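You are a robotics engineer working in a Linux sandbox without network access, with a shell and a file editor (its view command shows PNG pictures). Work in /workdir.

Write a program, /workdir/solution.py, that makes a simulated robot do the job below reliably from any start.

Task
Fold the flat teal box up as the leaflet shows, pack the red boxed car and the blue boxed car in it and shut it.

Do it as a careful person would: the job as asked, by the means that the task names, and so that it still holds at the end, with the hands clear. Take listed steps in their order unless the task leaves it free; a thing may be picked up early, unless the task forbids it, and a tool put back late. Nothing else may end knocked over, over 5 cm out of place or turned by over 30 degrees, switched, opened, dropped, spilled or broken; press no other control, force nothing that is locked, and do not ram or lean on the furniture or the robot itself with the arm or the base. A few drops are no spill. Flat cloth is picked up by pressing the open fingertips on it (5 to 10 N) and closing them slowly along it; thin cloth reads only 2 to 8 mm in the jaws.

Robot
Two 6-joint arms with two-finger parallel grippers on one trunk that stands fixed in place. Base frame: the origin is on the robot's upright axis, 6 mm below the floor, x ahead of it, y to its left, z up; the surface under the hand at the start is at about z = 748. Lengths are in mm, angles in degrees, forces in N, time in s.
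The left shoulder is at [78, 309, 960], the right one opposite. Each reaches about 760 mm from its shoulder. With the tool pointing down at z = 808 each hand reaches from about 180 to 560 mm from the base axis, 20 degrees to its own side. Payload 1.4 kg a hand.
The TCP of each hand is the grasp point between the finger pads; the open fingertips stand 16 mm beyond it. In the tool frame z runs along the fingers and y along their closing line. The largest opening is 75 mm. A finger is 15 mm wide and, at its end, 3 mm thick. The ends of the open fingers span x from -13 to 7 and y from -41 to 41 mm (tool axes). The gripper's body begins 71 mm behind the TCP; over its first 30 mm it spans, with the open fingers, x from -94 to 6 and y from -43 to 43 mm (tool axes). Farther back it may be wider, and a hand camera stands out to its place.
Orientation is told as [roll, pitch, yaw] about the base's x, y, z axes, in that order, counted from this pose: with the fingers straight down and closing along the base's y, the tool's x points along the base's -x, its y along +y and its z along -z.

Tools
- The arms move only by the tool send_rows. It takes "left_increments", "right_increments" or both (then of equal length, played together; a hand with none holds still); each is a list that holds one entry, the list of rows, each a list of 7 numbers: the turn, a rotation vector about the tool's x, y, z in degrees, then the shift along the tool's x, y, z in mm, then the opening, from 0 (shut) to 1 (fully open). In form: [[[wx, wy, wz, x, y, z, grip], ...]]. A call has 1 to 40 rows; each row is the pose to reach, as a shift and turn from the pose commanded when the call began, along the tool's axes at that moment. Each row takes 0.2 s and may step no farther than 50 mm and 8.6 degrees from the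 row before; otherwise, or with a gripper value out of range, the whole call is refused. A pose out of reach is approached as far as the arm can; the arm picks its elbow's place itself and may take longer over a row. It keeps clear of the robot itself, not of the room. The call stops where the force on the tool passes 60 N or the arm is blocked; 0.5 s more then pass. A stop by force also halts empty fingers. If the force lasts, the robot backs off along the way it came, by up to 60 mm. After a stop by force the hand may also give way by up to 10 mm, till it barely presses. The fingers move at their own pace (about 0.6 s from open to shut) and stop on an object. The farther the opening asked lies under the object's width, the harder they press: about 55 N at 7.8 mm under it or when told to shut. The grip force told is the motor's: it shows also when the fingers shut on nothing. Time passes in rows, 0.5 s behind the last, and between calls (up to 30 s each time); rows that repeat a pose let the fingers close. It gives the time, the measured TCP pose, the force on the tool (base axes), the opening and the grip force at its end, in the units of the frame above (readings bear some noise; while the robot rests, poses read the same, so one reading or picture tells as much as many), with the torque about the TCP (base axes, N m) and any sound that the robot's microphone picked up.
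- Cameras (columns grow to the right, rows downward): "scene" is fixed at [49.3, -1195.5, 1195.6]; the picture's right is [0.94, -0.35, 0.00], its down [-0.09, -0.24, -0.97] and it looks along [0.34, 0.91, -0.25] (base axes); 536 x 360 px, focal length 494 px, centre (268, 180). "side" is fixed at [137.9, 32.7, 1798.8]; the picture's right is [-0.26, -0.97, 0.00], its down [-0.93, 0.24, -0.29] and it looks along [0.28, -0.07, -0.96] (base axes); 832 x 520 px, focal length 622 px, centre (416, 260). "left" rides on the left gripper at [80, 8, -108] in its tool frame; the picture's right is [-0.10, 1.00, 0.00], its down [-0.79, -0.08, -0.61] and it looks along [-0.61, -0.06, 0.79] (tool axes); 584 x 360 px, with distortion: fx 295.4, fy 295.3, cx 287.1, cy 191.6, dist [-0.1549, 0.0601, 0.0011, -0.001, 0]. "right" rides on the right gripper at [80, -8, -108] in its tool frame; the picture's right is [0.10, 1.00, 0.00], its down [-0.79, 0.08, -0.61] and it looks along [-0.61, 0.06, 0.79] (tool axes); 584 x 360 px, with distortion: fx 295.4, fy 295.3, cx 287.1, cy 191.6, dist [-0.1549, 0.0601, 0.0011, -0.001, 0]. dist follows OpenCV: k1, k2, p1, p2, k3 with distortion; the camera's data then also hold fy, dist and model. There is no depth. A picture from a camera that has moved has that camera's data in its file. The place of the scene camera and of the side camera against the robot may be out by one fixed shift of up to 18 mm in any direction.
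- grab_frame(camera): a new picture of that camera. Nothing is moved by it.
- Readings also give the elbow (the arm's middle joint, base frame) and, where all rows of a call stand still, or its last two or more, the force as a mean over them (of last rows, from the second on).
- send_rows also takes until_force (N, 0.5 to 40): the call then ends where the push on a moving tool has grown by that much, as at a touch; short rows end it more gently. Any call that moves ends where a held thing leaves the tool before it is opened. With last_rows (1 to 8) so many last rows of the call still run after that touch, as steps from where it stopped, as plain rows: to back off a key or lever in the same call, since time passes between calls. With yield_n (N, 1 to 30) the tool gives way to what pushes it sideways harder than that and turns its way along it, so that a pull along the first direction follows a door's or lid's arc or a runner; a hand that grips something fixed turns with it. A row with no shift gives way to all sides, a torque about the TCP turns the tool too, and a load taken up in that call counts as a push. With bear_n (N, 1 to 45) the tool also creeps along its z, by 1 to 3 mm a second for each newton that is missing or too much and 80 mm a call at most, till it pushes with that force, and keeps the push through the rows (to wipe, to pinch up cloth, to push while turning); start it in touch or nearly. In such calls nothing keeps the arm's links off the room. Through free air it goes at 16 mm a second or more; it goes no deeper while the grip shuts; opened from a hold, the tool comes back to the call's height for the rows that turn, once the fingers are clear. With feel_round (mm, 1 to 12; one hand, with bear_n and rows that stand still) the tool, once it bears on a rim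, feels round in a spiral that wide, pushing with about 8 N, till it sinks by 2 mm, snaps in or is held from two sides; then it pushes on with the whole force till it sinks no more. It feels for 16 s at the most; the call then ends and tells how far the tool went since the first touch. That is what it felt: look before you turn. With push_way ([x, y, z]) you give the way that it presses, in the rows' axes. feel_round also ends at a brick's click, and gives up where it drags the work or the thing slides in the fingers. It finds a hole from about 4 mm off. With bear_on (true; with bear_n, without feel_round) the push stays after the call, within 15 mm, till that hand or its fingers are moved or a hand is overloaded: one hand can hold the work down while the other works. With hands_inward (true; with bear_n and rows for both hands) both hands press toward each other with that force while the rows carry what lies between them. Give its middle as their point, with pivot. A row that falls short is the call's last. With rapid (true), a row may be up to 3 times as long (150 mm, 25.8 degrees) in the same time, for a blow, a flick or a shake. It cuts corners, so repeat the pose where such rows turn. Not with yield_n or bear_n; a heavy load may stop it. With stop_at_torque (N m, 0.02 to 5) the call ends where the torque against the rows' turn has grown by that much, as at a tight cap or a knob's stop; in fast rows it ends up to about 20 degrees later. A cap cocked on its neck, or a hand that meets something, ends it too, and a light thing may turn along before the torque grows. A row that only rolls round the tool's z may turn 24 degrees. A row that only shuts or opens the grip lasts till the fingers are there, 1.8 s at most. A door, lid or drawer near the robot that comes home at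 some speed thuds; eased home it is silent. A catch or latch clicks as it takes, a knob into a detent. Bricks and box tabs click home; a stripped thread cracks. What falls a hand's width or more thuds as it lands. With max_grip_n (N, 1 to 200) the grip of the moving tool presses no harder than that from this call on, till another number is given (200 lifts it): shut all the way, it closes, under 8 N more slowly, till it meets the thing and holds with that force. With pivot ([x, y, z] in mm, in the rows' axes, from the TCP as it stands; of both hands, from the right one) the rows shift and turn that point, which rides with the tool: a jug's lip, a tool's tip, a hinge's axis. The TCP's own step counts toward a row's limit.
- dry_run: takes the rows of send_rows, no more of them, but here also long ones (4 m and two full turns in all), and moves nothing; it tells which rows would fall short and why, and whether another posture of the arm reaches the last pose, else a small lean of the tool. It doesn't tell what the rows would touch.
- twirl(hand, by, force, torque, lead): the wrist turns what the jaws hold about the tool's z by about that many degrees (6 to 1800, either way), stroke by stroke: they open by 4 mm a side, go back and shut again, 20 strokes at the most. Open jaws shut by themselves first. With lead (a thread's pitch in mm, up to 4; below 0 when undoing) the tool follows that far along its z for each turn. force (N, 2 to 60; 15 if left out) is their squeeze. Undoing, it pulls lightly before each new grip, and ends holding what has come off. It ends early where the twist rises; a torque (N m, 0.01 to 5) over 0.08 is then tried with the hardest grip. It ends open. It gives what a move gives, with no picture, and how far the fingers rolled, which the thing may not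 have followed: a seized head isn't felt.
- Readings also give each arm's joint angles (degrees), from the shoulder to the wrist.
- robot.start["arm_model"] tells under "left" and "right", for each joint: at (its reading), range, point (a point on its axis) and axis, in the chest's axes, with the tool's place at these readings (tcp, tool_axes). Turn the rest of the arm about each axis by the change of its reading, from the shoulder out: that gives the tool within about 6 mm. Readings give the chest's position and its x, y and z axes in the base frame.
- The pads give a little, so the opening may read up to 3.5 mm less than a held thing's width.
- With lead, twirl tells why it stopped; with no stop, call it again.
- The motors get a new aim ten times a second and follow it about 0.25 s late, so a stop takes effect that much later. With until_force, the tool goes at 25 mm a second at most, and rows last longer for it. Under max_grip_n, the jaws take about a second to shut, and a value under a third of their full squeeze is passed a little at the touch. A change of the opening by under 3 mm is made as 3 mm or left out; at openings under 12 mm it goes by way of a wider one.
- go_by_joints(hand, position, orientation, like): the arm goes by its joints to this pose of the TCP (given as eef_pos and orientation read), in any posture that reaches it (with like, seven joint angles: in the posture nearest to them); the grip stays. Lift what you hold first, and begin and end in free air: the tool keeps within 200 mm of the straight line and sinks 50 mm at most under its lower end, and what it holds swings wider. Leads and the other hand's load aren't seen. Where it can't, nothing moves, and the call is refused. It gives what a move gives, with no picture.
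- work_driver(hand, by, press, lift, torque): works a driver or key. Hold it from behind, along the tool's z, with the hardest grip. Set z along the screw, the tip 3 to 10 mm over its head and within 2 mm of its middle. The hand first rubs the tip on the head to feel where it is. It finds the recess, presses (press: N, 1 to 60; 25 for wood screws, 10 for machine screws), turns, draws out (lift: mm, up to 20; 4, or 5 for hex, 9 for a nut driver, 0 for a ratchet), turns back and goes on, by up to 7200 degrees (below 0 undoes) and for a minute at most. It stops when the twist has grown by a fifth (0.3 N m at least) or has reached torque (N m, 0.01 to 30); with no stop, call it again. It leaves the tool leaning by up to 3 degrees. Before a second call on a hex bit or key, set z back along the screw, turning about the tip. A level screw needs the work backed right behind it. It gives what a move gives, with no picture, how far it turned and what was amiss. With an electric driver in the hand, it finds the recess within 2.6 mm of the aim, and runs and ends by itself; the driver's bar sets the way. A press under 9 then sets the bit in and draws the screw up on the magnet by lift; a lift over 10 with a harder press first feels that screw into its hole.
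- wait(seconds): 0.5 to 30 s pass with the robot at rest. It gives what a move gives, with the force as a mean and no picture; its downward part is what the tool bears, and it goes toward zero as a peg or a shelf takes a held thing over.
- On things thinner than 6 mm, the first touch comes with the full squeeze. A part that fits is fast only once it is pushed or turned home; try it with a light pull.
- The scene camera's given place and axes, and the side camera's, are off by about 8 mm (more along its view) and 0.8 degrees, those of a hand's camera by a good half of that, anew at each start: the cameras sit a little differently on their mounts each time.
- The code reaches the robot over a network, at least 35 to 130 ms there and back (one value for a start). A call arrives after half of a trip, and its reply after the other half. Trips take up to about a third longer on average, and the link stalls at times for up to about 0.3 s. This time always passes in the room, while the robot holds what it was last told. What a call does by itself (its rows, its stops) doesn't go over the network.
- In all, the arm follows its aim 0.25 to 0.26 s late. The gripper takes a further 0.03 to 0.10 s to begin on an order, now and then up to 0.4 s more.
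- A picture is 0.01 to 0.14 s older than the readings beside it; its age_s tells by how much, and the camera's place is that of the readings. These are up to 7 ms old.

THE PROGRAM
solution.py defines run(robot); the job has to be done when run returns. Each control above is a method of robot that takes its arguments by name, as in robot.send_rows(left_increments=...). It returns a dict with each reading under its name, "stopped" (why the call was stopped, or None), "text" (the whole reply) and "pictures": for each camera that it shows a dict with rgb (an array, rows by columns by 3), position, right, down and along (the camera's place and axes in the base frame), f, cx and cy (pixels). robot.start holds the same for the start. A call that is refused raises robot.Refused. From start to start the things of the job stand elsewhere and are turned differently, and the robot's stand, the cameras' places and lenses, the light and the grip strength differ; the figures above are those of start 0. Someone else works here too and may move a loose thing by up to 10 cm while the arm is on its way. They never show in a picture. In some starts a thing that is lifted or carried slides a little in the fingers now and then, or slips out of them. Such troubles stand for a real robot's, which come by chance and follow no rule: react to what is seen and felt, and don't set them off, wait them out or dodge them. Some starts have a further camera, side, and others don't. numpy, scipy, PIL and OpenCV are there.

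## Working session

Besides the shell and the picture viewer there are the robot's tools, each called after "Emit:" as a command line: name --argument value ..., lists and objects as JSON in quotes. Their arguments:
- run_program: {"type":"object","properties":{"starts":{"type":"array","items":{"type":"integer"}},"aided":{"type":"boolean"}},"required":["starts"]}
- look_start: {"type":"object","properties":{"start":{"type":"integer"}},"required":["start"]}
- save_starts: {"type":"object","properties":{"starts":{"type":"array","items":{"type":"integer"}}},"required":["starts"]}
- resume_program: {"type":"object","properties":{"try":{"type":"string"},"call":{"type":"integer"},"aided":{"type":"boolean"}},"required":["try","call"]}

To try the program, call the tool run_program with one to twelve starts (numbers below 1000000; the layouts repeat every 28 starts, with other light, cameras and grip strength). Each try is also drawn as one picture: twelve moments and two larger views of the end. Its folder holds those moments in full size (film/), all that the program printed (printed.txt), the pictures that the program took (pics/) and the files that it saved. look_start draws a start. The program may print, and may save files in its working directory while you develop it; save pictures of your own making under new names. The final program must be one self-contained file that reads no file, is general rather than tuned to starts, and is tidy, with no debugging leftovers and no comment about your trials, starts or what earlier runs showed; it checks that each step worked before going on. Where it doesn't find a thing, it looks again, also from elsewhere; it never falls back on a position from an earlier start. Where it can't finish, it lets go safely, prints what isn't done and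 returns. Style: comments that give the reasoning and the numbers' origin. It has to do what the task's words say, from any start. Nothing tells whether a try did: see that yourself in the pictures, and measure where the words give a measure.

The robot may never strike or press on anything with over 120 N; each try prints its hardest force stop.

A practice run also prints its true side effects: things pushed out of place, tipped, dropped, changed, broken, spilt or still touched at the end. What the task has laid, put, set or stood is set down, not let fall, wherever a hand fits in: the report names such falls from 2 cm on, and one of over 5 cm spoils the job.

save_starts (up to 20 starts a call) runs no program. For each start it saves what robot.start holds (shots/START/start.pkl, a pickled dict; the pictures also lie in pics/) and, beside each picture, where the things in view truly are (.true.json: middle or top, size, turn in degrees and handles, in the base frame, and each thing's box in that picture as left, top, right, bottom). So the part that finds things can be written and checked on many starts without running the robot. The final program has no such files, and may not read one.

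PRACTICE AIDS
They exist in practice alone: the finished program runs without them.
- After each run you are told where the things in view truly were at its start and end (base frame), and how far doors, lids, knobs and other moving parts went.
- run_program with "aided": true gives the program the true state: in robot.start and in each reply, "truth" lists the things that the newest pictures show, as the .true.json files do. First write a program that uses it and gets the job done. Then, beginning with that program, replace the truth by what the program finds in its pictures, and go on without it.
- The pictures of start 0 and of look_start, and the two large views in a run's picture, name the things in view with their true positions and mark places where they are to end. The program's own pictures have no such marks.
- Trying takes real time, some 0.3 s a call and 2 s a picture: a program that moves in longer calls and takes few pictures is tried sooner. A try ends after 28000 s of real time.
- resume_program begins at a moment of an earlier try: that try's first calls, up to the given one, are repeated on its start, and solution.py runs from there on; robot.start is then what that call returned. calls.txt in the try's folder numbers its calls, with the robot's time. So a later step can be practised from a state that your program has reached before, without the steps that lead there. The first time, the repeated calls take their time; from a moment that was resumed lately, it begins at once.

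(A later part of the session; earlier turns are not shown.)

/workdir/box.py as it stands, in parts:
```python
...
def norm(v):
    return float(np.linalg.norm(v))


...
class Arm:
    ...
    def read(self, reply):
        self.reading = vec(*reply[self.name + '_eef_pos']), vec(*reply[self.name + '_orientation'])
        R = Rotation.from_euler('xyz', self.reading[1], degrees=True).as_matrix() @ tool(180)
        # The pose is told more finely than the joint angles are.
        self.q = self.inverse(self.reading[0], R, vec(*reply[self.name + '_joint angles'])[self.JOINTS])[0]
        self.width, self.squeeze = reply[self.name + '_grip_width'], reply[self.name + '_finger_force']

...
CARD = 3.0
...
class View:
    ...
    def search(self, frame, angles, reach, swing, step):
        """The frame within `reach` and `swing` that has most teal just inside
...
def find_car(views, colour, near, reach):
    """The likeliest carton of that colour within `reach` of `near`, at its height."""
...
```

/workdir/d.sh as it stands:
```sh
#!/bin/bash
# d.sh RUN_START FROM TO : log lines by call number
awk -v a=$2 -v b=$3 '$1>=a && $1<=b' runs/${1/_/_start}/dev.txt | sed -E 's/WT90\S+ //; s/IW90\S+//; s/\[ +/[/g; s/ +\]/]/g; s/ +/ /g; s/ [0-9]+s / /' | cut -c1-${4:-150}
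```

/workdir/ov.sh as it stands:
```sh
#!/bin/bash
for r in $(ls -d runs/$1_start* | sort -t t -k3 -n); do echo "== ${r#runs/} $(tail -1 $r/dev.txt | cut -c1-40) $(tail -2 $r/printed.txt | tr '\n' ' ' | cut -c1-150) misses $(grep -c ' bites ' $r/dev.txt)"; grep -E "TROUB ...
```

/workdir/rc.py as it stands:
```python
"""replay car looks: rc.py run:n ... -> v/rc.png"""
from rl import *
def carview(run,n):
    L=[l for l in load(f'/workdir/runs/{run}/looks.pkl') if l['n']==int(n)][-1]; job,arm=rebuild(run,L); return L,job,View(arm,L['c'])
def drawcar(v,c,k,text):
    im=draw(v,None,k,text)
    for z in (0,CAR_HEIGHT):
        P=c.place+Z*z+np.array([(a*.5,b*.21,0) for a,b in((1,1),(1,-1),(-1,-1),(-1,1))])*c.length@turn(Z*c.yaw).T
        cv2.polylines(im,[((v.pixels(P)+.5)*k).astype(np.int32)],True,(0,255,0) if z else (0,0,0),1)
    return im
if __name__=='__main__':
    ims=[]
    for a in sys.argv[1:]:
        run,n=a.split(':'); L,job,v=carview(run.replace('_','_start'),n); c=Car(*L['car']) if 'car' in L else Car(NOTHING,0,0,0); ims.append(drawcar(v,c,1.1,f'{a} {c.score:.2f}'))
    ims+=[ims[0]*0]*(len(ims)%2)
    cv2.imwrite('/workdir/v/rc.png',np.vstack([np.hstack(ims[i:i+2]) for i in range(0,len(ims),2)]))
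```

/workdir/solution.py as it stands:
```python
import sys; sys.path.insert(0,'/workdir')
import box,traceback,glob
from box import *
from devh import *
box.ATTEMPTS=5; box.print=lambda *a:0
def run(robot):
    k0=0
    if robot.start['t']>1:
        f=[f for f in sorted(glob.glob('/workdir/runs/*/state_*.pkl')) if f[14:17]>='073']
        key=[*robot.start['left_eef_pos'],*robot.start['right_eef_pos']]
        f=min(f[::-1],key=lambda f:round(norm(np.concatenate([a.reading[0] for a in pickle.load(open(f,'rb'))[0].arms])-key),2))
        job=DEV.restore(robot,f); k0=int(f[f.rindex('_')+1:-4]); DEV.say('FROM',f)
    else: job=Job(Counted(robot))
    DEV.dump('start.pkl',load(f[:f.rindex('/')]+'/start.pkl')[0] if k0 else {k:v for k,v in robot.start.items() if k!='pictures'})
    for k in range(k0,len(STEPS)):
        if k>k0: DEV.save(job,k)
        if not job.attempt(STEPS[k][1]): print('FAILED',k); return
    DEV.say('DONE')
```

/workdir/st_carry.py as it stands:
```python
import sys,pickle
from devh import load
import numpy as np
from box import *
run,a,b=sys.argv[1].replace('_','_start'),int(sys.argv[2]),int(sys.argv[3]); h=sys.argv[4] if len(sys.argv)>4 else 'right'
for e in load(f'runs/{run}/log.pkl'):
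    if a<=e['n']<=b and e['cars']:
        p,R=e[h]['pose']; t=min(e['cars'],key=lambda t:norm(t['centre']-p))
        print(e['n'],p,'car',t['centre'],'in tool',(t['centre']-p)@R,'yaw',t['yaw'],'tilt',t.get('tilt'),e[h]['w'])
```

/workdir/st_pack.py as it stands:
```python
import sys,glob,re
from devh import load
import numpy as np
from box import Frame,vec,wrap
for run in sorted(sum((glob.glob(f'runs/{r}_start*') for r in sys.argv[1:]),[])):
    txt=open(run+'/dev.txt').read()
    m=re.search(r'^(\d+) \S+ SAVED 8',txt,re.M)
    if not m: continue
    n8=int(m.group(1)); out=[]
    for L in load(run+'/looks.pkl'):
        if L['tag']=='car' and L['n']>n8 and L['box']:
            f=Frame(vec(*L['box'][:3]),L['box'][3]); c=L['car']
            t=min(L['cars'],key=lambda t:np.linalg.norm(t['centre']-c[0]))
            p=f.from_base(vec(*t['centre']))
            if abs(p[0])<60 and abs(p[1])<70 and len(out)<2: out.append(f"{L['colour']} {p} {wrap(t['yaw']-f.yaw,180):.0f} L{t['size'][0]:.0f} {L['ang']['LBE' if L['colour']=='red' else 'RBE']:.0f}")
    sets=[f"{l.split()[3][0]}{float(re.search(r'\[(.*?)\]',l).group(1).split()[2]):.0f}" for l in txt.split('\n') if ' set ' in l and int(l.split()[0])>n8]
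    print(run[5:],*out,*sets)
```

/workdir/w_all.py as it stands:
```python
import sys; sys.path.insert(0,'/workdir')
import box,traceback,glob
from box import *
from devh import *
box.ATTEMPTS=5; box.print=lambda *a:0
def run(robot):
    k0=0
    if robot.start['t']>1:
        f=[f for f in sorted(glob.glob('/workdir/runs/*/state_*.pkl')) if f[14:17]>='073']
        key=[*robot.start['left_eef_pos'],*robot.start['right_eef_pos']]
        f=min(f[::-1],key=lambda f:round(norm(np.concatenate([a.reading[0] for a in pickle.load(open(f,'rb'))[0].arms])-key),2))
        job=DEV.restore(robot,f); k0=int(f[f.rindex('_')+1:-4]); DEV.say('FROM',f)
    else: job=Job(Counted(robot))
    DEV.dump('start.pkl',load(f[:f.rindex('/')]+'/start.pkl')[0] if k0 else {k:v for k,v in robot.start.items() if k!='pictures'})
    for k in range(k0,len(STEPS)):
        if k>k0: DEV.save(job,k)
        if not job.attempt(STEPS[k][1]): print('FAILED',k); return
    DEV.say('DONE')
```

```bash
cd /workdir && ./ov.sh 116 170 8; grep -h "slip " runs/116_*/dev.txt | cut -d' ' -f4- | sed -E 's/\[ +/[/g; s/ +/ /g' | awk 'NR%2==0'
```

```text
== 116_start342 537 958s DONE  misses 0
== 116_start343 484 856s DONE  misses 0
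== 116_start344 674 1114s DONE  misses 1
167 the left wall is out of reach fold_sides:1920 raise_side_wall:1497  
189 298s NOTE ['stopped in row 4 (left hand): the force on the tool passed its limit at 60 N (the readings are from after the stop) one']
189 stopped in row 4 (left hand): the force on the tool passed its limit at 60 N (the readings are from after the stop) fold_sides:1920 raise_side_wall:1502 crease:1484 s
340 586s NOTE ['stopped in row 27 (right hand): the force on the tool passed its limit at 60 N (the readings are from after the stop) one']
340 stopped in row 27 (right hand): the force on the tool passed its limit at 60 N (the readings are from after the stop) fold_wings:1951 <genexpr>:1951 crease:1484 strad
365 631s NOTE ['stopped in row 13 (right hand): the arm was blocked one']
365 stopped in row 13 (right hand): the arm was blocked fold_wings:1951 <genexpr>:1951 crease:1484 straddle:1540 <383 59 740 -77 0> RW17
522 nothing is between the fingers pack_red:1965 pack:1394 pick_car:1322 feel_shut:317  
== 116_start346 450 815s let go   FAILED 6  misses 2
169 the left wall is out of reach fold_sides:1920 raise_side_wall:1497  
344 628s NOTE ["right hand out of reach, approached as far as the arm can: row 22 (row 22: the arm would meet the robot's body; short by 10.0 mm and 2.0 degrees)"]
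344 right hand out of reach, approached as far as the arm can: row 22 (row 22: the arm would meet the robot's body; short by 10.0 mm and 2.0 degrees) fold_wings:1951 <gen
368 671s NOTE ["right hand out of reach, approached as far as the arm can: row 22 (row 22: the arm would meet the robot's body; short by 10.0 mm and 2.0 degrees)"]
368 right hand out of reach, approached as far as the arm can: row 22 (row 22: the arm would meet the robot's body; short by 10.0 mm and 2.0 degrees) fold_wings:1951 <gen
392 713s NOTE ["right hand out of reach, approached as far as the arm can: row 22 (row 22: the arm would meet the robot's body; short by 10.0 mm and 2.0 degrees)"]
392 right hand out of reach, approached as far as the arm can: row 22 (row 22: the arm would meet the robot's body; short by 10.0 mm and 2.0 degrees) fold_wings:1951 <gen
416 755s NOTE ["right hand out of reach, approached as far as the arm can: row 22 (row 22: the arm would meet the robot's body; short by 6.0 mm and 1.0 degrees)"]
== 116_start347 468 881s DONE  misses 1
== 116_start348 520 900s DONE  misses 0
263 440s NOTE ["left hand out of reach, approached as far as the arm can: row 1 (row 1: the arm can't take that pose from this posture; short by 0.0 mm and 3.0 degrees)"]
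267 445s NOTE ["left hand out of reach, approached as far as the arm can: row 1 (row 1: the arm can't take that pose from this posture; short by 0.0 mm and 3.0 degrees)"]
== 116_start349 516 914s DONE  misses 0
== 116_start372 557 968s DONE  misses 0
174 the left wall is out of reach fold_sides:1920 raise_side_wall:1497  
297 the box does not look as it should fold_back_ears:1942 fold_ear:1604 hover:1102 look:1064  
== 116_start373 512 873s DONE  misses 0
148 stopped in row 7 (left hand): the held thing left the tool fold_sides:1920 raise_side_wall:1502 crease:1484 straddle:1542 <339 6 740 -1 0> LS27
== 116_start375 505 914s DONE  misses 0
106 the red car is not where it was lay_out:1912 put_aside:1361 pick_car:1313  
== 116_start379 484 870s DONE  misses 0
== 116_start387 543 992s DONE  misses 1
68 stopped in row 7 (left hand): the held thing left the tool lay_out:1907 raise_side_wall:1502 crease:1484 straddle:1542 <387 39 739 29 0> RS25
310 582s NOTE ['stopped in row 13 (right hand): the arm was blocked one']
310 stopped in row 13 (right hand): the arm was blocked fold_wings:1951 <genexpr>:1951 crease:1484 straddle:1540 <383 60 740 -79 0> RW16
493 897s NOTE ['heard: thud']
red [-4.6 -2. 6. ] 82.5 82.5 0.55 true [-6.6 -0.6 11.9] tilt 1
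blue [2. -0.7 -0.3] 79.0 82.5 0.50 true [-0.7 3.1 12. ] tilt 1
red [2. -0.8 0. ] 86.0 89.5 0.62 true [-6.9 -1.5 14.9] tilt 1
blue [2.7 1.2 -0.4] 89.5 93.0 0.62 true [-1.4 2. 12.6] tilt 0
red [0.7 2. -0. ] 79.0 79.0 0.55 true [-2.4 2.7 16.7] tilt 2
blue [0. 0. 0.] 79.0 82.5 0.57 true [-7.3 -0.2 11.8] tilt 3
red [2.6 -1. 0. ] 86.0 89.5 0.61 true [-5.2 -0.1 16.4] tilt 1
blue [1.4 0.6 -0.2] 89.5 93.0 0.61 true [-3.3 -0.2 11.3] tilt 2
red [-2.8 -1.2 6. ] 82.5 82.5 0.59 true [-9.4 -0.2 16.6] tilt 1
blue [-1.1 0.8 6.2] 82.5 82.5 0.65 true [-1. 1.6 14.8] tilt 1
red [-1.4 -0.6 -0. ] 79.0 82.5 0.55 true [-8.7 -1.2 13.8] tilt 1
blue [-2. 0.8 0.3] 82.5 82.5 0.50 true [-1.8 -0.4 12.4] tilt 0
red [-3.1 2. 5.9] 79.0 79.0 0.55 true [-2.7 1.9 18.2] tilt 2
blue [1.4 0.6 -0.2] 79.0 82.5 0.48 true [-5.8 0.8 13.1] tilt 3
red [-0.6 1.4 -0. ] 82.5 82.5 0.48 true [-1.5 1.5 8.3] tilt 1
blue [-4.9 0.8 6.7] 86.0 82.5 0.57 true [-10.9 -1.5 11.4] tilt 1
red [-0.9 -1.9 6. ] 93.0 93.0 0.53 true [-3.9 -1.3 13.7] tilt 1
blue [2.7 1.2 -0.4] 89.5 93.0 0.57 true [-1.6 -0.5 10.9] tilt 2
red [0.6 -1.4 0. ] 86.0 86.0 0.54 true [-5.4 2. 13.2] tilt 1
blue [1.4 0.6 -0.2] 89.5 89.5 0.53 true [-1.9 -1. 9.8] tilt 1
red [-3.4 0.2 6. ] 93.0 93.0 0.55 true [-2.2 6. 15.4] tilt 1
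blue [0.7 2. -0.1] 93.0 93.0 0.66 true [-12.6 -3.9 15.2] tilt 1
```

```bash
cd /workdir && awk '/SAVED 8/,/SAVED 10/' runs/116_start387/dev.txt | grep -v " nip " | sed -E 's/\[ +/[/g; s/ +/ /g' | cut -c1-200
```

```text
411 800s SAVED 8
413 804s car red [492. 217. 738.9] 0 score 0.94 err [-2.1 2.2 -0.7]
446 838s gripped red [180. 0. -0.] [-105.4 215.1 8.8] 38.5 g4 <335 41 739 -67 0> 
449 843s slip red [-3.9 -1.1 6. ] 93.0 93.0 0.58 true [-5.8 6.2 13.9] tilt 1
451 847s look l 0.88/96 [0.9 -0.2 0.3 -0.2] BW?36/38~3.0
451 847s slip red [-3.4 0.2 6. ] 93.0 93.0 0.55 true [-2.2 6. 15.4] tilt 1
453 851s set red [-0.3 -2.5 2.7] [-3.2 28.5 12.7] 38.5 g5 
457 855s look l 0.66/83 [0.7 0.5 0.4 -0.1] BW?36/38~2.9
457 855s car red [398.6 3.8 742.2] 115 score 0.49 err [22.6 -44.5 0.3]
458 859s SAVED 9
461 864s car blue [264. -251.1 738.9] 98 score 0.88 err [4.2 0.3 -1.2]
493 897s NOTE ['heard: thud']
494 898s gripped blue [278. 8. -0.] [261.4 -184.6 6.8] 38.5 g5 
497 903s slip blue [0.2 1.5 -0. ] 93.0 93.0 0.60 true [-15.5 6.2 14.6] tilt 1
499 907s look r 0.89/155 [-1.9 1.8 0.6 -0. ] BW?40/38~2.9
499 907s slip blue [0.7 2. -0.1] 93.0 93.0 0.66 true [-12.6 -3.9 15.2] tilt 1
501 911s set blue [1. -0. 3.8] [9.7 -27.1 10.8] 38.5 g5 
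505 915s look r 0.96/170 [-1.5 2.2 0.9 -0.1] BW?40/38~2.9
505 915s car blue [309.2 19.8 742.5] 112 score 0.83 err [0.3 1.6 -1.2]
506 919s SAVED 10
```

```bash
cd /workdir && python st_carry.py 116_387 451 460 left; python rc.py 116_387:451 116_387:457; ./d.sh 116_387 414 446 | tr '\n' ';'
```

```text
452 [357.6  46.7 787.1] car [364.0, 47.0, 773.0] in tool [-2.3  6.  14.1] yaw 113.0 tilt 0 38.5
453 [357.2  46.8 767.9] car [364.0, 47.0, 754.0] in tool [-2.5  6.4 13.9] yaw 113.0 tilt 0 38.5
454 [357.3  47.1 768.1] car [369.0, 49.0, 754.0] in tool [-3.  11.5 14.1] yaw 113.0 tilt 1 50.4
455 [356.1  50.1 831.6] car [367.0, 51.0, 816.0] in tool [-3.8 10.5 15.4] yaw 113.0 tilt 1 50.4
456 [356.4  48.8 832.9] car [379.0, 55.0, 818.0] in tool [-3.7 23.2 14.7] yaw 113.0 tilt 1 74.5
458 [312.6 267.  958.3] car [338.0, 286.0, 946.0] in tool [-13.3  26.6  16.4] yaw 158.0 tilt 15 74.5
459 [312.4 267.2 958.2] car [338.0, 286.0, 946.0] in tool [-13.7  26.5  16.3] yaw 158.0 tilt 15 74.5
460 [312.4 267.2 958.2] car [338.0, 286.0, 945.0] in tool [-13.4  26.5  17.3] yaw 158.0 tilt 15 74.5
424 nip 40.15 39.9 0.0;426 nip 39.15 38.8 1.9;436 nip 38.41 38.8 3.3;446 nip 38.05 38.5 4.4;446 gripped red [180. 0. -0.] [-105.4 215.1 8.8] 38.5 g4 <335 41 739 -67 0> ;
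```

View /workdir/v/rc.png

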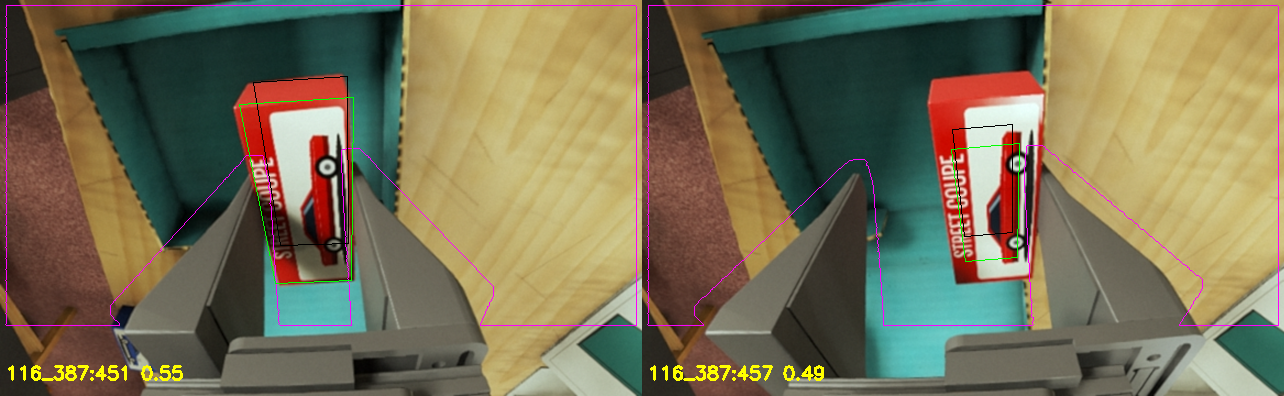

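```bash
cd /workdir && cat > x_stick.py <<'E'
import numpy as np
def run(robot):
    def show(tag,r):
        p=np.array(r['left_eef_pos']); c=[t for t in r.get('truth',[]) if t['name']=='boxed car']
        t=min(c,key=lambda t:np.linalg.norm(t['centre']-p)) if c else {}
        print(tag,p,r['left_grip_width'],r['left_finger_force'],t.get('centre'),t.get('yaw'),t.get('tilt'),r['stopped'])
    def go(tag,rows): show(tag,robot.send_rows(left_increments=[rows]))
    def ramp(v,g,n): return [[*(np.array(v)*k/n).tolist(),g] for k in range(1,n+1)]+[[*v,g]]
    show('start',dict(robot.start,stopped=None)); g=50.4/75
    go('up',ramp([0,0,0,0,0,-20],g,3)); go('down',ramp([0,0,0,0,0,20],g,3))
    go('press',ramp([0,0,0,0,0,25],g,3)); go('up',ramp([0,0,0,0,0,-45],g,4)); go('down',ramp([0,0,0,0,0,20],g,3))
    go('along',ramp([0,0,0,25,0,0],g,4)); go('back',ramp([0,0,0,-25,0,0],g,4))
    go('up',ramp([0,0,0,0,0,-20],g,3)); go('down',ramp([0,0,0,0,0,20],g,3))
E
cp x_stick.py solution.py; sed -n 452,456p runs/116_start387/calls.txt; for r in 111 112 113 116; do for d in runs/${r}_start*; do awk '/SAVED 8/,/SAVED 10/' $d/dev.txt | grep -B1 "SAVED \(9\|10\)" | grep -o "score [0-9.]*" | cut -d' ' -f2; done; done | sort -n | tr '\n' ' '
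```

```text
452 849.2 s send_rows
453 850.9 s send_rows
454 852.1 s send_rows
455 853.8 s send_rows
456 855.2 s send_rows
0.49 0.59 0.76 0.78 0.80 0.80 0.82 0.83 0.84 0.85 0.85 0.86 0.87 0.87 0.87 0.88 0.88 0.88 0.88 0.88 0.88 0.88 0.88 0.88 0.88 0.88 0.89 0.89 0.89 0.89 0.89 0.89 0.89 0.89 0.90 0.90 0.90 0.90 0.90 0.90 0.90 0.90 0.90 0.90 0.90 0.90 0.90 0.90 0.91 0.91 0.91 0.91 0.91 0.91 0.91 0.91 0.91 0.91 0.91 0.92 0.92 0.92 0.92 0.92 0.92 0.92 0.92 0.92 0.93 0.93 0.93 0.93 0.93 0.93 0.93 0.93 0.93 0.93 0.93 0.93 0.93 0.93 0.94 0.94 0.94 0.94 0.94 0.94 0.94 0.94 0.95 
```

Emit:
resume_program --try "116_start387" --call 454 --aided true

```text
start 387: the program ran to its end; ended at 866 s after 9 calls; force stops 0; side effects: none; picture: runs/117_start387/film.png
truly, at the start (base frame, mm): flat teal box middle [390.0, 33.0, 739.0], turned -60.0 degrees; boxed car middle [359.0, 291.0, 751.0], turned -158.0 degrees; flat teal box inside top [391.0, 34.0, 740.0], turned -60.0 degrees; boxed car middle [378.0, -188.0, 751.0], turned -164.0 degrees; square mast middle [386.0, 437.0, 821.0], turned -83.0 degrees; flat teal box inner wall middle [268.0, -36.0, 739.0], turned to 0.0 degrees (shut 90.0, open 0.0); flat teal box wall top middle [290.0, -24.0, 739.0], turned to -0.0 degrees (shut 90.0, open 0.0); flat teal box front wall middle [311.0, -12.0, 739.0], turned to -0.0 degrees (shut 90.0, open 0.0); block battery middle [242.0, 461.0, 748.0], turned -83.0 degrees; knurled top nut middle [224.0, 534.0, 749.0], turned -173.0 degrees; flat teal box right front ear middle [358.0, -98.0, 739.0], turned to -0.0 degrees (shut 90.0, open 0.0); battery cover middle [252.0, 381.0, 750.0], turned -83.0 degrees; flat teal box left front ear middle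 [261.0, 72.0, 739.0], turned to -0.0 degrees (shut 90.0, open 0.0); white lamp pod middle [210.0, 623.0, 749.0], turned -83.0 degrees; flat teal box right side middle [439.0, -52.0, 739.0], turned to 0.0 degrees (shut 90.0, open 0.0); start tree base middle [361.0, 606.0, 757.0], turned -83.0 degrees
truly, at the end (base frame, mm): flat teal box middle [335.0, 41.0, 739.0], turned -157.0 degrees; boxed car middle [368.0, 51.0, 754.0], turned 114.0 degrees; flat teal box inside top [336.0, 39.0, 740.0], turned -157.0 degrees; boxed car middle [254.0, -241.0, 751.0], turned -83.0 degrees; flat teal box left side middle [406.0, 70.0, 761.0], turned to 89.2 degrees (shut 90.0, open 0.0); flat teal box left front ear middle [356.0, 121.0, 761.0], turned to 89.5 degrees (shut 90.0, open 0.0); flat teal box inner wall middle [311.0, 99.0, 761.0], turned to 90.6 degrees (shut 90.0, open 0.0); flat teal box wall top middle [310.0, 102.0, 782.0], turned to 88.5 degrees (shut 90.0, open 0.0); flat teal box left back ear middle [409.0, 1.0, 761.0], turned to 91.1 degrees (shut 90.0, open 0.0); flat teal box front wall middle [309.0, 105.0, 761.0], turned to 89.3 degrees (shut 90.0, open 0.0); flat teal box lid flap middle [412.0, -144.0, 861.0], turned to 65.3 degrees (shut 90.0, open 0.0); flat teal box back wall middle [368.0, -39.0, 752.0], turned to 37.6 degrees (shut 90.0, open 0.0); flat teal box right front ear middle [264.0, 83.0, 761.0], turned to 89.5 degrees (shut 90.0, open 0.0); flat teal box right back ear middle [312.0, -40.0, 761.0], turned to 90.5 degrees (shut 90.0, open 0.0); flat teal box right side middle [264.0, 12.0, 761.0], turned to 89.2 degrees (shut 90.0, open 0.0); flat teal box lid middle [394.0, -101.0, 805.0], turned to 0.4 degrees (shut 90.0, open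 0.0)
truly, parts that move: flat teal box inner wall turns from 90 (shut) to 0 (open) degrees: 0 at the start, 0 to 121.6 on the way, 90.6 at the end; flat teal box wall top turns from 90 (shut) to 0 (open) degrees: -0 at the start, -0 to 89.9 on the way, 88.5 at the end; flat teal box front wall turns from 90 (shut) to 0 (open) degrees: -0 at the start, -0 to 90.7 on the way, 89.3 at the end; flat teal box right front ear turns from 90 (shut) to 0 (open) degrees: -0 at the start, -0.8 to 147.1 on the way, 89.5 at the end; flat teal box left front ear turns from 90 (shut) to 0 (open) degrees: -0 at the start, -35.7 to 150.9 on the way, 89.5 at the end; flat teal box right side turns from 90 (shut) to 0 (open) degrees: 0 at the start, 0 to 134.6 on the way, 89.2 at the end; flat teal box left back ear turns from 90 (shut) to 0 (open) degrees: 0 at the start, -35.7 to 172 on the way, 91.1 at the end; flat teal box left side turns from 90 (shut) to 0 (open) degrees: 0 at the start, 0 to 148.8 on the way, 89.2 at the end
start [355.7  50.7 767.8] 50.4 0.1 [369.0, 49.0, 754.0] 113.0 1 None
up [353.4  53.8 783. ] 50.4 0.1 [366.0, 51.0, 769.0] 113.0 1 None
down [356.4  51.3 770.9] 50.4 0.1 [369.0, 49.0, 758.0] 113.0 1 None
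press [362.3  51.4 755.6] 50.4 0.1 [371.0, 50.0, 754.0] 113.0 0 None
up [356.5  57.2 783.1] 50.4 0.3 [371.0, 50.0, 754.0] 113.0 0 None
down [359.1  54.2 772. ] 50.4 0.1 [371.0, 50.0, 754.0] 113.0 0 None
along [344.7  77.5 765. ] 50.4 0.2 [368.0, 51.0, 754.0] 114.0 0 None
back [357.8  55.6 769.6] 50.4 0.0 [368.0, 51.0, 754.0] 114.0 0 None
up [357.   57.2 783.3] 50.4 0.0 [368.0, 51.0, 754.0] 114.0 0 None
down [359.8  53.8 771.5] 50.4 0.0 [368.0, 51.0, 754.0] 114.0 0 None
```

```bash
cd /workdir && cp w_all.py solution.py; python st_pack.py 116; cat > t_both.py <<'E'
from rc import *
import glob,re
for run in sorted(glob.glob('runs/11[36]_start*')):
    txt=open(run+'/dev.txt').read(); out=[]
    for k in (9,10):
        m=re.search(r'^(\d+) \S+ car .*\n\d+ \S+ SAVED %d'%k,txt,re.M)
        if not m: continue
        L,job,v=carview(run[5:],m.group(1)); own='red' if k==9 else 'blue'
        out+=[f"{c[0]}{find_car([v],c,job.frame.origin+Z*CARD,50).score:.2f}" for c in ('red','blue')[:k-8]]+[f"cling{find_car([v],own,v.tip-Z*8,35).score:.2f}",'|']
    print(run[5:],*out)
E
python t_both.py
```

```text
116_start342 red [ 0.5 29.5 16. ] 0 L79 91 blue [  4.8 -29.8  16. ] 1 L79 91 r2 b4
116_start343 red [ 9.4 32.  15. ] 0 L91 91 blue [  3.5 -28.1  15. ] 0 L91 90 r6 b4
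116_start344 red [ 8.6 27.9 17. ] 1 L80 90 blue [  6.8 -30.   17. ] 0 L80 91 r8 b3
116_start347 red [ 8.  30.4 16. ] -1 L91 91 blue [  3.5 -28.9  16. ] 1 L91 91 r7 b2
116_start348 red [ 3.6 31.4 15. ] 0 L83 90 blue [  5.3 -28.9  15. ] 1 L83 90 r4 b3
116_start349 red [ 5.  29.7 16. ] 0 L82 92 blue [  6.6 -28.5  16. ] 0 L82 91 r5 b3
116_start372 red [ 5.  27.2 17. ] -1 L80 88 blue [  8.  -27.3  17. ] -1 L80 91 r6 b5
116_start373 red [ 6.2 28.8 16. ] 0 L81 91 blue [  8.6 -29.4  16. ] 1 L81 90 r2 b2
116_start375 red [ 4.9 29.4 16. ] -1 L91 90 blue [  5.7 -27.4  16. ] 0 L91 90 r3 b3
116_start379 red [ 7.5 30.5 15. ] 0 L87 91 blue [  7.2 -29.1  15. ] 1 L87 90 r4 b2
116_start387 red [ 4.3 46.  79. ] 0 L93 91 blue [  3.5 -27.6  15. ] -1 L93 90 r3 b4
113_start326 r0.93 cling0.33 | r0.58 b0.95 cling0.34 |
113_start336 r0.88 cling0.35 | r0.52 b0.92 cling0.36 |
113_start337 r0.88 cling0.39 | r0.49 b0.93 cling0.32 |
113_start338 r0.91 cling0.36 | r0.52 b0.87 cling0.36 |
113_start339 r0.82 cling0.32 | r0.57 b0.93 cling0.37 |
113_start340 r0.90 cling0.37 | r0.56 b0.92 cling0.35 |
113_start341 r0.90 cling0.40 | r0.54 b0.91 cling0.39 |
113_start344 r0.92 cling0.31 | r0.46 b0.95 cling0.38 |
113_start345 r0.90 cling0.35 | r0.50 b0.92 cling0.34 |
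113_start347 r0.89 cling0.43 |
113_start351 r0.92 cling0.41 | r0.53 b0.89 cling0.37 |
113_start359 r0.92 cling0.39 | r0.60 b0.87 cling0.38 |
116_start342 r0.85 cling0.38 | r0.56 b0.95 cling0.30 |
116_start343 r0.88 cling0.40 | r0.62 b0.91 cling0.32 |
116_start344 r0.92 cling0.29 | r0.59 b0.91 cling0.40 |
116_start346
116_start347 r0.90 cling0.41 | r0.66 b0.88 cling0.32 |
116_start348 r0.88 cling0.32 | r0.57 b0.91 cling0.36 |
116_start349 r0.79 cling0.26 | r0.59 b0.91 cling0.38 |
116_start372 r0.90 cling0.35 | r0.61 b0.88 cling0.40 |
116_start373 r0.92 cling0.31 | r0.56 b0.88 cling0.33 |
116_start375 r0.92 cling0.44 | r0.57 b0.88 cling0.32 |
116_start379 r0.93 cling0.35 | r0.62 b0.89 cling0.38 |
116_start387 r0.39 cling0.76 | r0.00 b0.82 cling0.34 |
```

```bash
cd /workdir && sed -n 1,135p src/i_fold.py; ./d.sh 116_346 335 346 200
```

```text
# ------------------------------------------------------------------ folding

# Strokes that fold an ear.  At each angle of the ear: the camera's heading, the
# lean and its heading, and the fingertips' place along and up the ear.
EAR_STROKES = {
    'right front ear': ((0, 270, 20, 270, 36, 23), (145, 270, 20, 270, 36, 23)),
    'left front ear': ((0, 265, 18, 135, 45, 15), (45, 262, 22, 135, 45, 15),
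                       (110, 226, 8, 135, 45, 22), (140, 213, 8, 135, 45, 22)),
    'right back ear': ((0, 175, 22, -25, 38, 20), (168, 200, 22, 15, 38, 20)),
    'left back ear': ((0, 200, 22, -5, 38, 20), (168, 185, 22, -25, 38, 20)),
}
# N that pin the card while a panel is still flat, and once it is up.  Fingers
# grip card with about a third of their push, and lifting a flat panel takes 5 N.
PRESS = 46, 29
# Ways to bite a flat panel's edge: the shove toward the crease and the grip, as parts of
# the press.  Slippery fingers need a hard shove, a slippery table a light one.
BITES = (0.13, 0.45), (0.28, 0.58), (0.02, 0.58), (0.2, 0.5), (0.07, 0.44)
STROKES = 20                                # on slippery card the bite holds only now and then
ROLL = ('front wall', 'wall top', 'inner wall')
ROLL_LINE = 25                              # v of the hand that rolls the front
# Angles of the wall's top, of the inner wall and of the hand, as the front is pushed over and then drawn down.
BENDS = (7, 5, 28), (19, 11, 36), (32, 13, 36), (45, 15, 36), (60, 16, 30), (74, 17, 22)
DRAWS = (50, 15, 48), (62, 16, 38), (74, 17, 27), (82, 25, 15), (82, 42, 8), (82, 61, -4)


def rolling_tool(pitch):
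    """Jaws across the front wall, the wrist leaning by `pitch` away from the tray."""
    return turn(V * -pitch) @ tool(270, np.interp(pitch, (20, 36), (15, 8)), 90)


def on_inner_wall(angles, reach=32):
    return Shape(dict(zip(ROLL, angles))).spot('inner wall', reach, ROLL_LINE, -1.2)


class Folder(Mover):
    bites = BITES
    curled = False                          # whether the front's top crease has been bent

    def hold_down(self, arm, u, v):
        """Press the floor to the table with shut fingers."""
        R, spot = tool(180, 22, 90 * arm.sign), vec(u, v, CARD)
        self.hover(arm, spot + Z * 72, R, 0)
        arm.go(arm.at(spot + Z * 7, R), step=15)
        arm.go(arm.at(spot, R), arm.at(spot, R, force=-Z * 18), step=5)

    def lift_off(self, arm):
        eased = arm.aim._replace(wrench=np.zeros(6))
        arm.go(eased, eased._replace(p=eased.p + Z * 80), step=20)

    def stance(self, name, leans=(0, 10, 20)):
        """The most upright way for a hand to straddle a side wall's crease, if any.
        It may lean toward its camera only: the other way the fingertips don't bite."""
        panel, arms = PANELS[name], self.arms if name == 'right wall' else self.arms[::-1]
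        for lean, along, camera, arm in product(leans, (0, -20, 20, -40, 40), (180, 0), arms):
            arm.frame, R = self.frame, tool(camera, lean, camera)
            spot = panel.out * (panel.hinge - 25) + U * along + Z * CARD
            if arm.can_reach(arm.at(spot + panel.out * 25 + Z * 68, R), elbow=46, *(
                    arm.at(spot, turn(panel.axis * tilt) @ R, gap, -panel.out, -Z * force)
                    for tilt, gap, force in ((-4, 65, 0), (0, 65, PRESS[0]), (12, 65, PRESS[0]), (38, 26, PRESS[1])))):
                return arm, name, along, R

    def crease(self, arm, name, along, R, peak, enough, tilt=38):
        """One stroke that folds up a panel beside one that lies on the table.
        Returns True instead if the panel already stands high enough."""
        panel = PANELS[name]
        hinge = panel.out * panel.hinge + abs(panel.axis) * along + Z * CARD
        tried, before = name in self.unsure, self.frame.to_base(hinge)
        self.hover(arm, hinge + Z * 68, R)
        if self.angles[name] > enough:
            return True
        if tried and self.angles[name] < 5:
            self.change_bite(norm(self.frame.to_base(hinge) - before) > 7)
        self.straddle(arm, name, hinge, R, peak, np.interp(self.angles[name], (25, 45), (tilt, 26)))
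        return False

    def change_bite(self, slid):
        """Go on to the next way to bite.  If the box slid, leave out shoves as hard as the last."""
        last, *others = self.bites
        self.bites = [bite for bite in others + [last] if not slid or bite[0] < max(last[0], 0.1)]
        DEV.say('bites', self.bites)  #dev

    def raise_side_wall(self, name):
        busy = None
        for _ in range(STROKES):
            stance = self.stance(name)
            expect(stance, f'the {name} is out of reach')
            DEV.say('stance', stance[0].name, stance[1:3], stance[3][:, 0], stance[3][:, 2])  #dev
            if stance[0] is not busy:
                busy = stance[0]
                self.park(self.other(busy))
            if self.crease(*stance, 135, 58):
                return self.park(busy)
        raise Trouble(f'the {name} does not stay up')

    def straddle(self, arm, name, hinge, R, peak, tilt):
        """One finger stands on the card inside the crease; the other bites the
        panel's edge and lifts it as the hand tilts.  Once the panel is steep
        enough, shutting the jaws bends it over."""
        panel, start = PANELS[name], self.angles[name]
        inside = min(panel.length + 7, 70 - panel.length * cos(start))
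        level = -2.7                        # at this tilt the outer finger is down on the table
        hard, light = np.interp(start, (6, 24), PRESS), PRESS[1]
        inward, grip = self.bites[0] if start < 15 else BITES[0]

        def rise(a):
            """The panel's angle to the line between the fingertips."""
            return np.degrees(np.arcsin(min(0.97, sin(start) + inside / panel.length * sin(a - level))))

        def span(a):
            return inside * cos(a) + panel.length * cos(rise(a)) + CARD / 2 * sin(rise(a))

        def pose(a, gap, force=0, bite=0, shove=0, height=0):
            return arm.at(hinge - panel.out * inside + Z * height, turn(panel.axis * a) @ R, gap,
                          -panel.out, -(Z + panel.out * shove) * force, max(gap - bite, 0))

        def lifting(a):
            # A tilted wrist gives way so far that the full press would count as blocked.
            return pose(a, span(a) - 1, np.interp(a, (9, 30), (hard, light)), 11,
                        np.interp(rise(a), (25, 45), (inward, 0)))

        wide, near = min(OPEN, span(level) + 12), span(level)
        arm.go(pose(level - 1, wide, height=13), step=15, rest=1)
        arm.trim()
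        # A shove lets the table's friction take over part of the bite from the inner finger.
        arm.go(pose(level - 1, wide), pose(level - 1, wide, 4), pose(level, wide, hard, 0, inward / 2),
               pose(level, near, hard, 13, inward / 2), step=6, rest=4, grip=grip * hard)
        DEV.note('shut', arm, -panel.out)  #dev
        self.worked(name, tilt + rise(tilt))
        arm.go(pose(level, near, hard, 13, inward), *map(lifting, sweep(level, 20, 3.3)))
        DEV.note('broken', arm, -panel.out)  #dev
        arm.go(*map(lifting, sweep(20, tilt, 3.3)), rest=1, grip=0.46 * light)
        DEV.note(f'top {rise(tilt) + tilt:.0f} {span(tilt):.0f}', arm, -panel.out)  #dev
        if rise(tilt) > 60:
            # The outer finger pushes on the panel's edge at first, later with its tip on the face.
            gap = min(inside * cos(tilt) + panel.length * cos(peak - tilt) + CARD / 2 if peak < tilt + 90 else OPEN,
336 look r 0.96/202 [1.3 -0.1 0.2 -0.5] LBE?90/91~0.5
337 SAVED 6
338 carried [-63.4 22.5 22.5] 8.9 g48 <379 52 733 -76 0> 
341 look r 0.94/174 [-1.2 -1. 0.6 1.] 
344 NOTE ["right hand out of reach, approached as far as the arm can: row 22 (row 22: the arm would meet the robot's body; short by 10.0 mm and 2.0 degrees)"]
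344 TROUBLE right hand out of reach, approached as far as the arm can: row 22 (row 22: the arm would meet the robot's body; short by 10.0 mm and 2.0 degrees) fold_wings:1951 <genexpr>:1951 crease:1484
```

```bash
cd /workdir && sed -n 135,152p src/i_fold.py; grep TROUBLE runs/116_start346/dev.txt | sed -E 's/right hand.*degrees\)//' | cut -c1-200; sed -n '1535,1542p' box.py | cut -c1-90; cat geo.py; cat dry3.py
```

```text
            gap = min(inside * cos(tilt) + panel.length * cos(peak - tilt) + CARD / 2 if peak < tilt + 90 else OPEN,
                      (inside * sin(peak) + CARD / 2) / sin(peak - tilt))
            self.worked(name, peak)
            arm.go(*(pose(tilt, g, light, 4) for g in sweep(arm.width, gap, 4)), rest=2, grip=18)
            DEV.note(f'over {gap:.0f}', arm, -panel.out)  #dev
        wide = np.clip(arm.width + 18, 58, OPEN)
        arm.go(*(pose(tilt, arm.width + t * (wide - arm.width), light * (1 - t)) for t in sweep(0, 1, 0.13)),
               pose(tilt - 12, wide, height=22), pose(tilt - 20, wide, height=50), step=15)
        DEV.note('open', arm, -panel.out)  #dev

    def overbend_left_wall(self):
        """No hand is free for the left wall while the front is rolled, so it
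        has to stand upright by itself: press it nearly flat."""
        arm, peak = self.left, 160

        def push(angle, share=1, down=0):
            point, normal = Shape({'left wall': angle}).spot('left wall', 34, 0, -1.5)
            # Past 133 degrees the ears scrape on their neighbours.
169 293s TROUBLE the left wall is out of reach fold_sides:1920 raise_side_wall:1497  
344 628s TROUBLE  fold_wings:1951 <genexpr>:1951 crease:1484 straddle:1536 <380 52 733 -76 0> 
368 671s TROUBLE  fold_wings:1951 <genexpr>:1951 crease:1484 straddle:1536 <380 53 733 -76 0> 
392 713s TROUBLE  fold_wings:1951 <genexpr>:1951 crease:1484 straddle:1536  
416 755s TROUBLE  fold_wings:1951 <genexpr>:1951 crease:1484 straddle:1536  
440 798s TROUBLE  fold_wings:1951 <genexpr>:1951 crease:1484 straddle:1536 <380 53 733 -75 0> 
        # A shove lets the table's friction take over part of the bite from the inner fing
        arm.go(pose(level - 1, wide), pose(level - 1, wide, 4), pose(level, wide, hard, 0,
               pose(level, near, hard, 13, inward / 2), step=6, rest=4, grip=grip * hard)
        DEV.note('shut', arm, -panel.out)  #dev
        self.worked(name, tilt + rise(tilt))
        arm.go(pose(level, near, hard, 13, inward), *map(lifting, sweep(level, 20, 3.3)))
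        DEV.note('broken', arm, -panel.out)  #dev
        arm.go(*map(lifting, sweep(20, tilt, 3.3)), rest=1, grip=0.46 * light)
from core import *
from scipy.spatial import cKDTree
ST=pickle.load(open('/workdir/shots/6/start.pkl','rb')); KK={h:Kin(ST,h) for h in('left','right')}
def tool(z,x):
    z=np.array(z,float); z/=np.linalg.norm(z); x=np.array(x,float); x-=z*(x@z); x/=np.linalg.norm(x); return np.array([x,np.cross(z,x),z]).T
def grid(*r,s=6): return np.stack(np.meshgrid(*[np.linspace(a,b,max(2,int((b-a)/s)+1)) for a,b in r]),-1).reshape(-1,3)
def cloud(h,w):
    sg=1 if h=='left' else -1; F=[]
    for z in np.arange(16,-62,-4.):
        x0=np.interp(-z,[-16,0,20,35,52],[-5,-20,-40,-55,-94]); t=np.interp(-z,[-16,0,20,40,55],[2.2,5,11,19,27])
        for x in np.linspace(x0,6,max(2,int((6-x0)/6))):
            for s in(-1,1): F+=[(x,s*(w/2+.5),z),(x,s*min(w/2+.5+t,max(45,w/2+8)),z)]
    body=grid((-94,6),(-45,45),(-85,-62),s=10)
    cyl=[(-44.5+29*np.cos(a),29*np.sin(a),z) for a in np.linspace(0,6.28,16) for z in range(-200,-84,10)]
    cam=np.r_[grid((73,103),(8*sg-12,8*sg+12),(-135,-105),s=10),np.linspace((-15,0,-150),(80,8*sg,-130),12)]
    return np.array(F),np.r_[body,cyl,cam]
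SPH=np.array([v for v in grid((-1,1),(-1,1),(-1,1),s=1) if v.any()]); SPH/=np.linalg.norm(SPH,axis=1)[:,None]
def arm(h,q,w):
    p,R,P,A=KK[h].fk(q,True); f,b=cloud(h,w)
    return f@R.T+p,np.concatenate([b@R.T+p]+[c+SPH*r for c,r in[(P[4],36),(P[4]+A[4]*32*np.sign(A[4]@(P[4]-P[3])),33),(P[3],40)]+[(P[3]+(P[2]-P[3])*t,32) for t in(.2,.4,.6,.8,1)]])
def slab(P):
    d=np.c_[P[:,0]-168,np.abs(P[:,1])-440,np.abs(P[:,2]-855)-38]; return (np.linalg.norm(np.maximum(d,0),axis=1)+np.minimum(d.max(1),0)).min()
def ik(h,p,R,q0=None):
    best=None
    for q in ([q0] if q0 is not None else [])+[np.array([np.degrees(np.arctan2(p[1]-KK[h].pt[0][1],p[0]-60)),30,90,40,90,r]) for r in(-70,70)]:
        q,e,m=KK[h].ik(p,R,q); q[5]=(q[5]+180)%360-180; m=np.minimum(q-KK[h].rng[:,0],KK[h].rng[:,1]-q).min()
        if e>1: m=-99
        if best is None or m>best[1]: best=(q,m)
        if m>0: break
    return best
def chk(h,c,yaw,tip,R,w=0,zt=738,q0=None):
    B=rv([0,0,yaw]); Rw=B@R; p=np.array([*c,zt])+B@np.array(tip,float)-Rw@TIP
    q,m=ik(h,p,Rw,q0)
    return q,m,slab(np.concatenate(arm(h,q,w)))
def room(P,z):
    """clearance to the zones where other things stand in some layout"""
    def d(*a): a=np.array(a); return (np.linalg.norm(np.maximum(a,0),axis=0)+np.minimum(a.max(0),0)).min()
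    x,y,h=P[:,0],P[:,1],P[:,2]-z
    return min(d(315-x,328-y,h-173),d(445+.6*h-x,300-abs(y),h-265),d(265-y,h-28),d(y+225,h-28),d(608+.55*h-x,h-265))
"""reach of every stage with the box off its place"""
import sys,os,pickle,traceback,glob,collections; sys.path.insert(0,'/workdir'); os.makedirs('/tmp/dry',exist_ok=True); os.chdir('/tmp/dry')
import box
from box import *
from devh import *
DEV.dry=True; DEV.car=lambda *a:0; DEV.peek=lambda *a:0
BAD=collections.defaultdict(list); TRUE={}; jf=Arm.joints_for
def play(l,commands,rest=0,grip=None):
    for a,c in commands.items(): a.sent=c[-1][0]; a.q=TRUE.get(c[-1][0].tobytes(),c[-1][0]); a.width=c[-1][1]
def joints_for(s,pose,q=None):
    q,c=jf(s,pose,q); TRUE[c.tobytes()]=q
    m=s.margin(c); miss=norm(s.chain(q+s.offset(q))[0]-pose.p)
    if m<LIM or miss>1:
        st=[f for f in traceback.extract_stack() if f.filename.endswith('box.py')]
        if not any(f.name in('can_reach','within_reach') for f in st):
            ln=' '.join(f'{f.name}:{f.lineno}' for f in st if f.name not in('go','move','travel','jaws','<genexpr>'))+' '+s.name[0]
            j=np.minimum(c-s.range[:,0],s.range[:,1]-c).argmin()
            NOW[ln]=min(NOW.get(ln,(99,)),(round(m-miss,1),int(j),tuple(c.round().tolist()),tuple(OFF.round().tolist()),tuple(s.frame.from_base(pose.p).round().tolist())))
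    return q,c
ex=box.expect; INW=False; wr=Arm.within_reach; LEAN={}
def within(s,pose):
    global INW
    INW=True; r=wr(s,pose); INW=False; a=norm(rotvec(r.R@pose.R.T))
    if a>1:
        ln=' '.join(f'{f.name}:{f.lineno}' for f in traceback.extract_stack() if f.filename.endswith('box.py') and f.name not in('go','move','travel','jaws','<genexpr>')); LEAN.setdefault(ln,[]).append(round(a))
    return r
Arm.within_reach=within
Arm.joints_for=joints_for; Link.play=play; Arm.trim=lambda s:0; Link.wait=lambda s,t:0; Link.picture=lambda s,a:0; box.expect=lambda c,m:ex(c,m) if INW else 0; box.View=lambda *a:0
Arm.feel_shut=lambda s,w,f:s.jaws(35); Job.check_shut=lambda s:(s.view_from(s.left,(*s.frame.origin[:2],115,10,115,300)),s.hover(s.right,vec(-25,-35,105),tool(270,18,270)))
def look(s,arm,*a,**k):
    if s.place: s.frame=s.on_table(*(vec(*s.place)+OFF))
    arm.frame=s.frame; s.unsure={}
Bench.look=look; box.find_car=lambda views,colour,*a:JOB.cars[colour]._replace(score=1)
ia=Bench.is_at; Bench.is_at=lambda s,p,slack=1:ia(s,p,max(slack,SL+.01))
SL=float(sys.argv[1]); LIM=float(sys.argv[2]); rng=np.random.default_rng(0); N=int(sys.argv[3])
for k in map(int,sys.argv[4:]) if sys.argv[4:] else range(2,11):
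    F=sorted(glob.glob(f'/workdir/runs/108_*/state_{k}.pkl')+glob.glob(f'/workdir/runs/087_*/state_{k}.pkl'))
    BAD.clear()
    for i in range(N):
        JOB=pickle.load(open(F[i%len(F)],'rb'))[0]; NOW={}
        for a in JOB.arms: a.squeeze=0
        JOB.link.clicks=2
        OFF=np.r_[heading(rng.uniform(0,360))[:2]*16,rng.choice([-5,5])]*SL
        look(JOB,JOB.left); look(JOB,JOB.right)
        STEPS[k][1](JOB)
        for ln,v in NOW.items(): BAD[ln].append(v)
    print('==',k,STEPS[k][0])
    for ln,v in LEAN.items(): print('  lean',ln,len(v),max(v))
    LEAN.clear()
    for ln,v in BAD.items(): print(' ',ln,len(v),'fail',sum(x[0]<1 for x in v),min(v))
```

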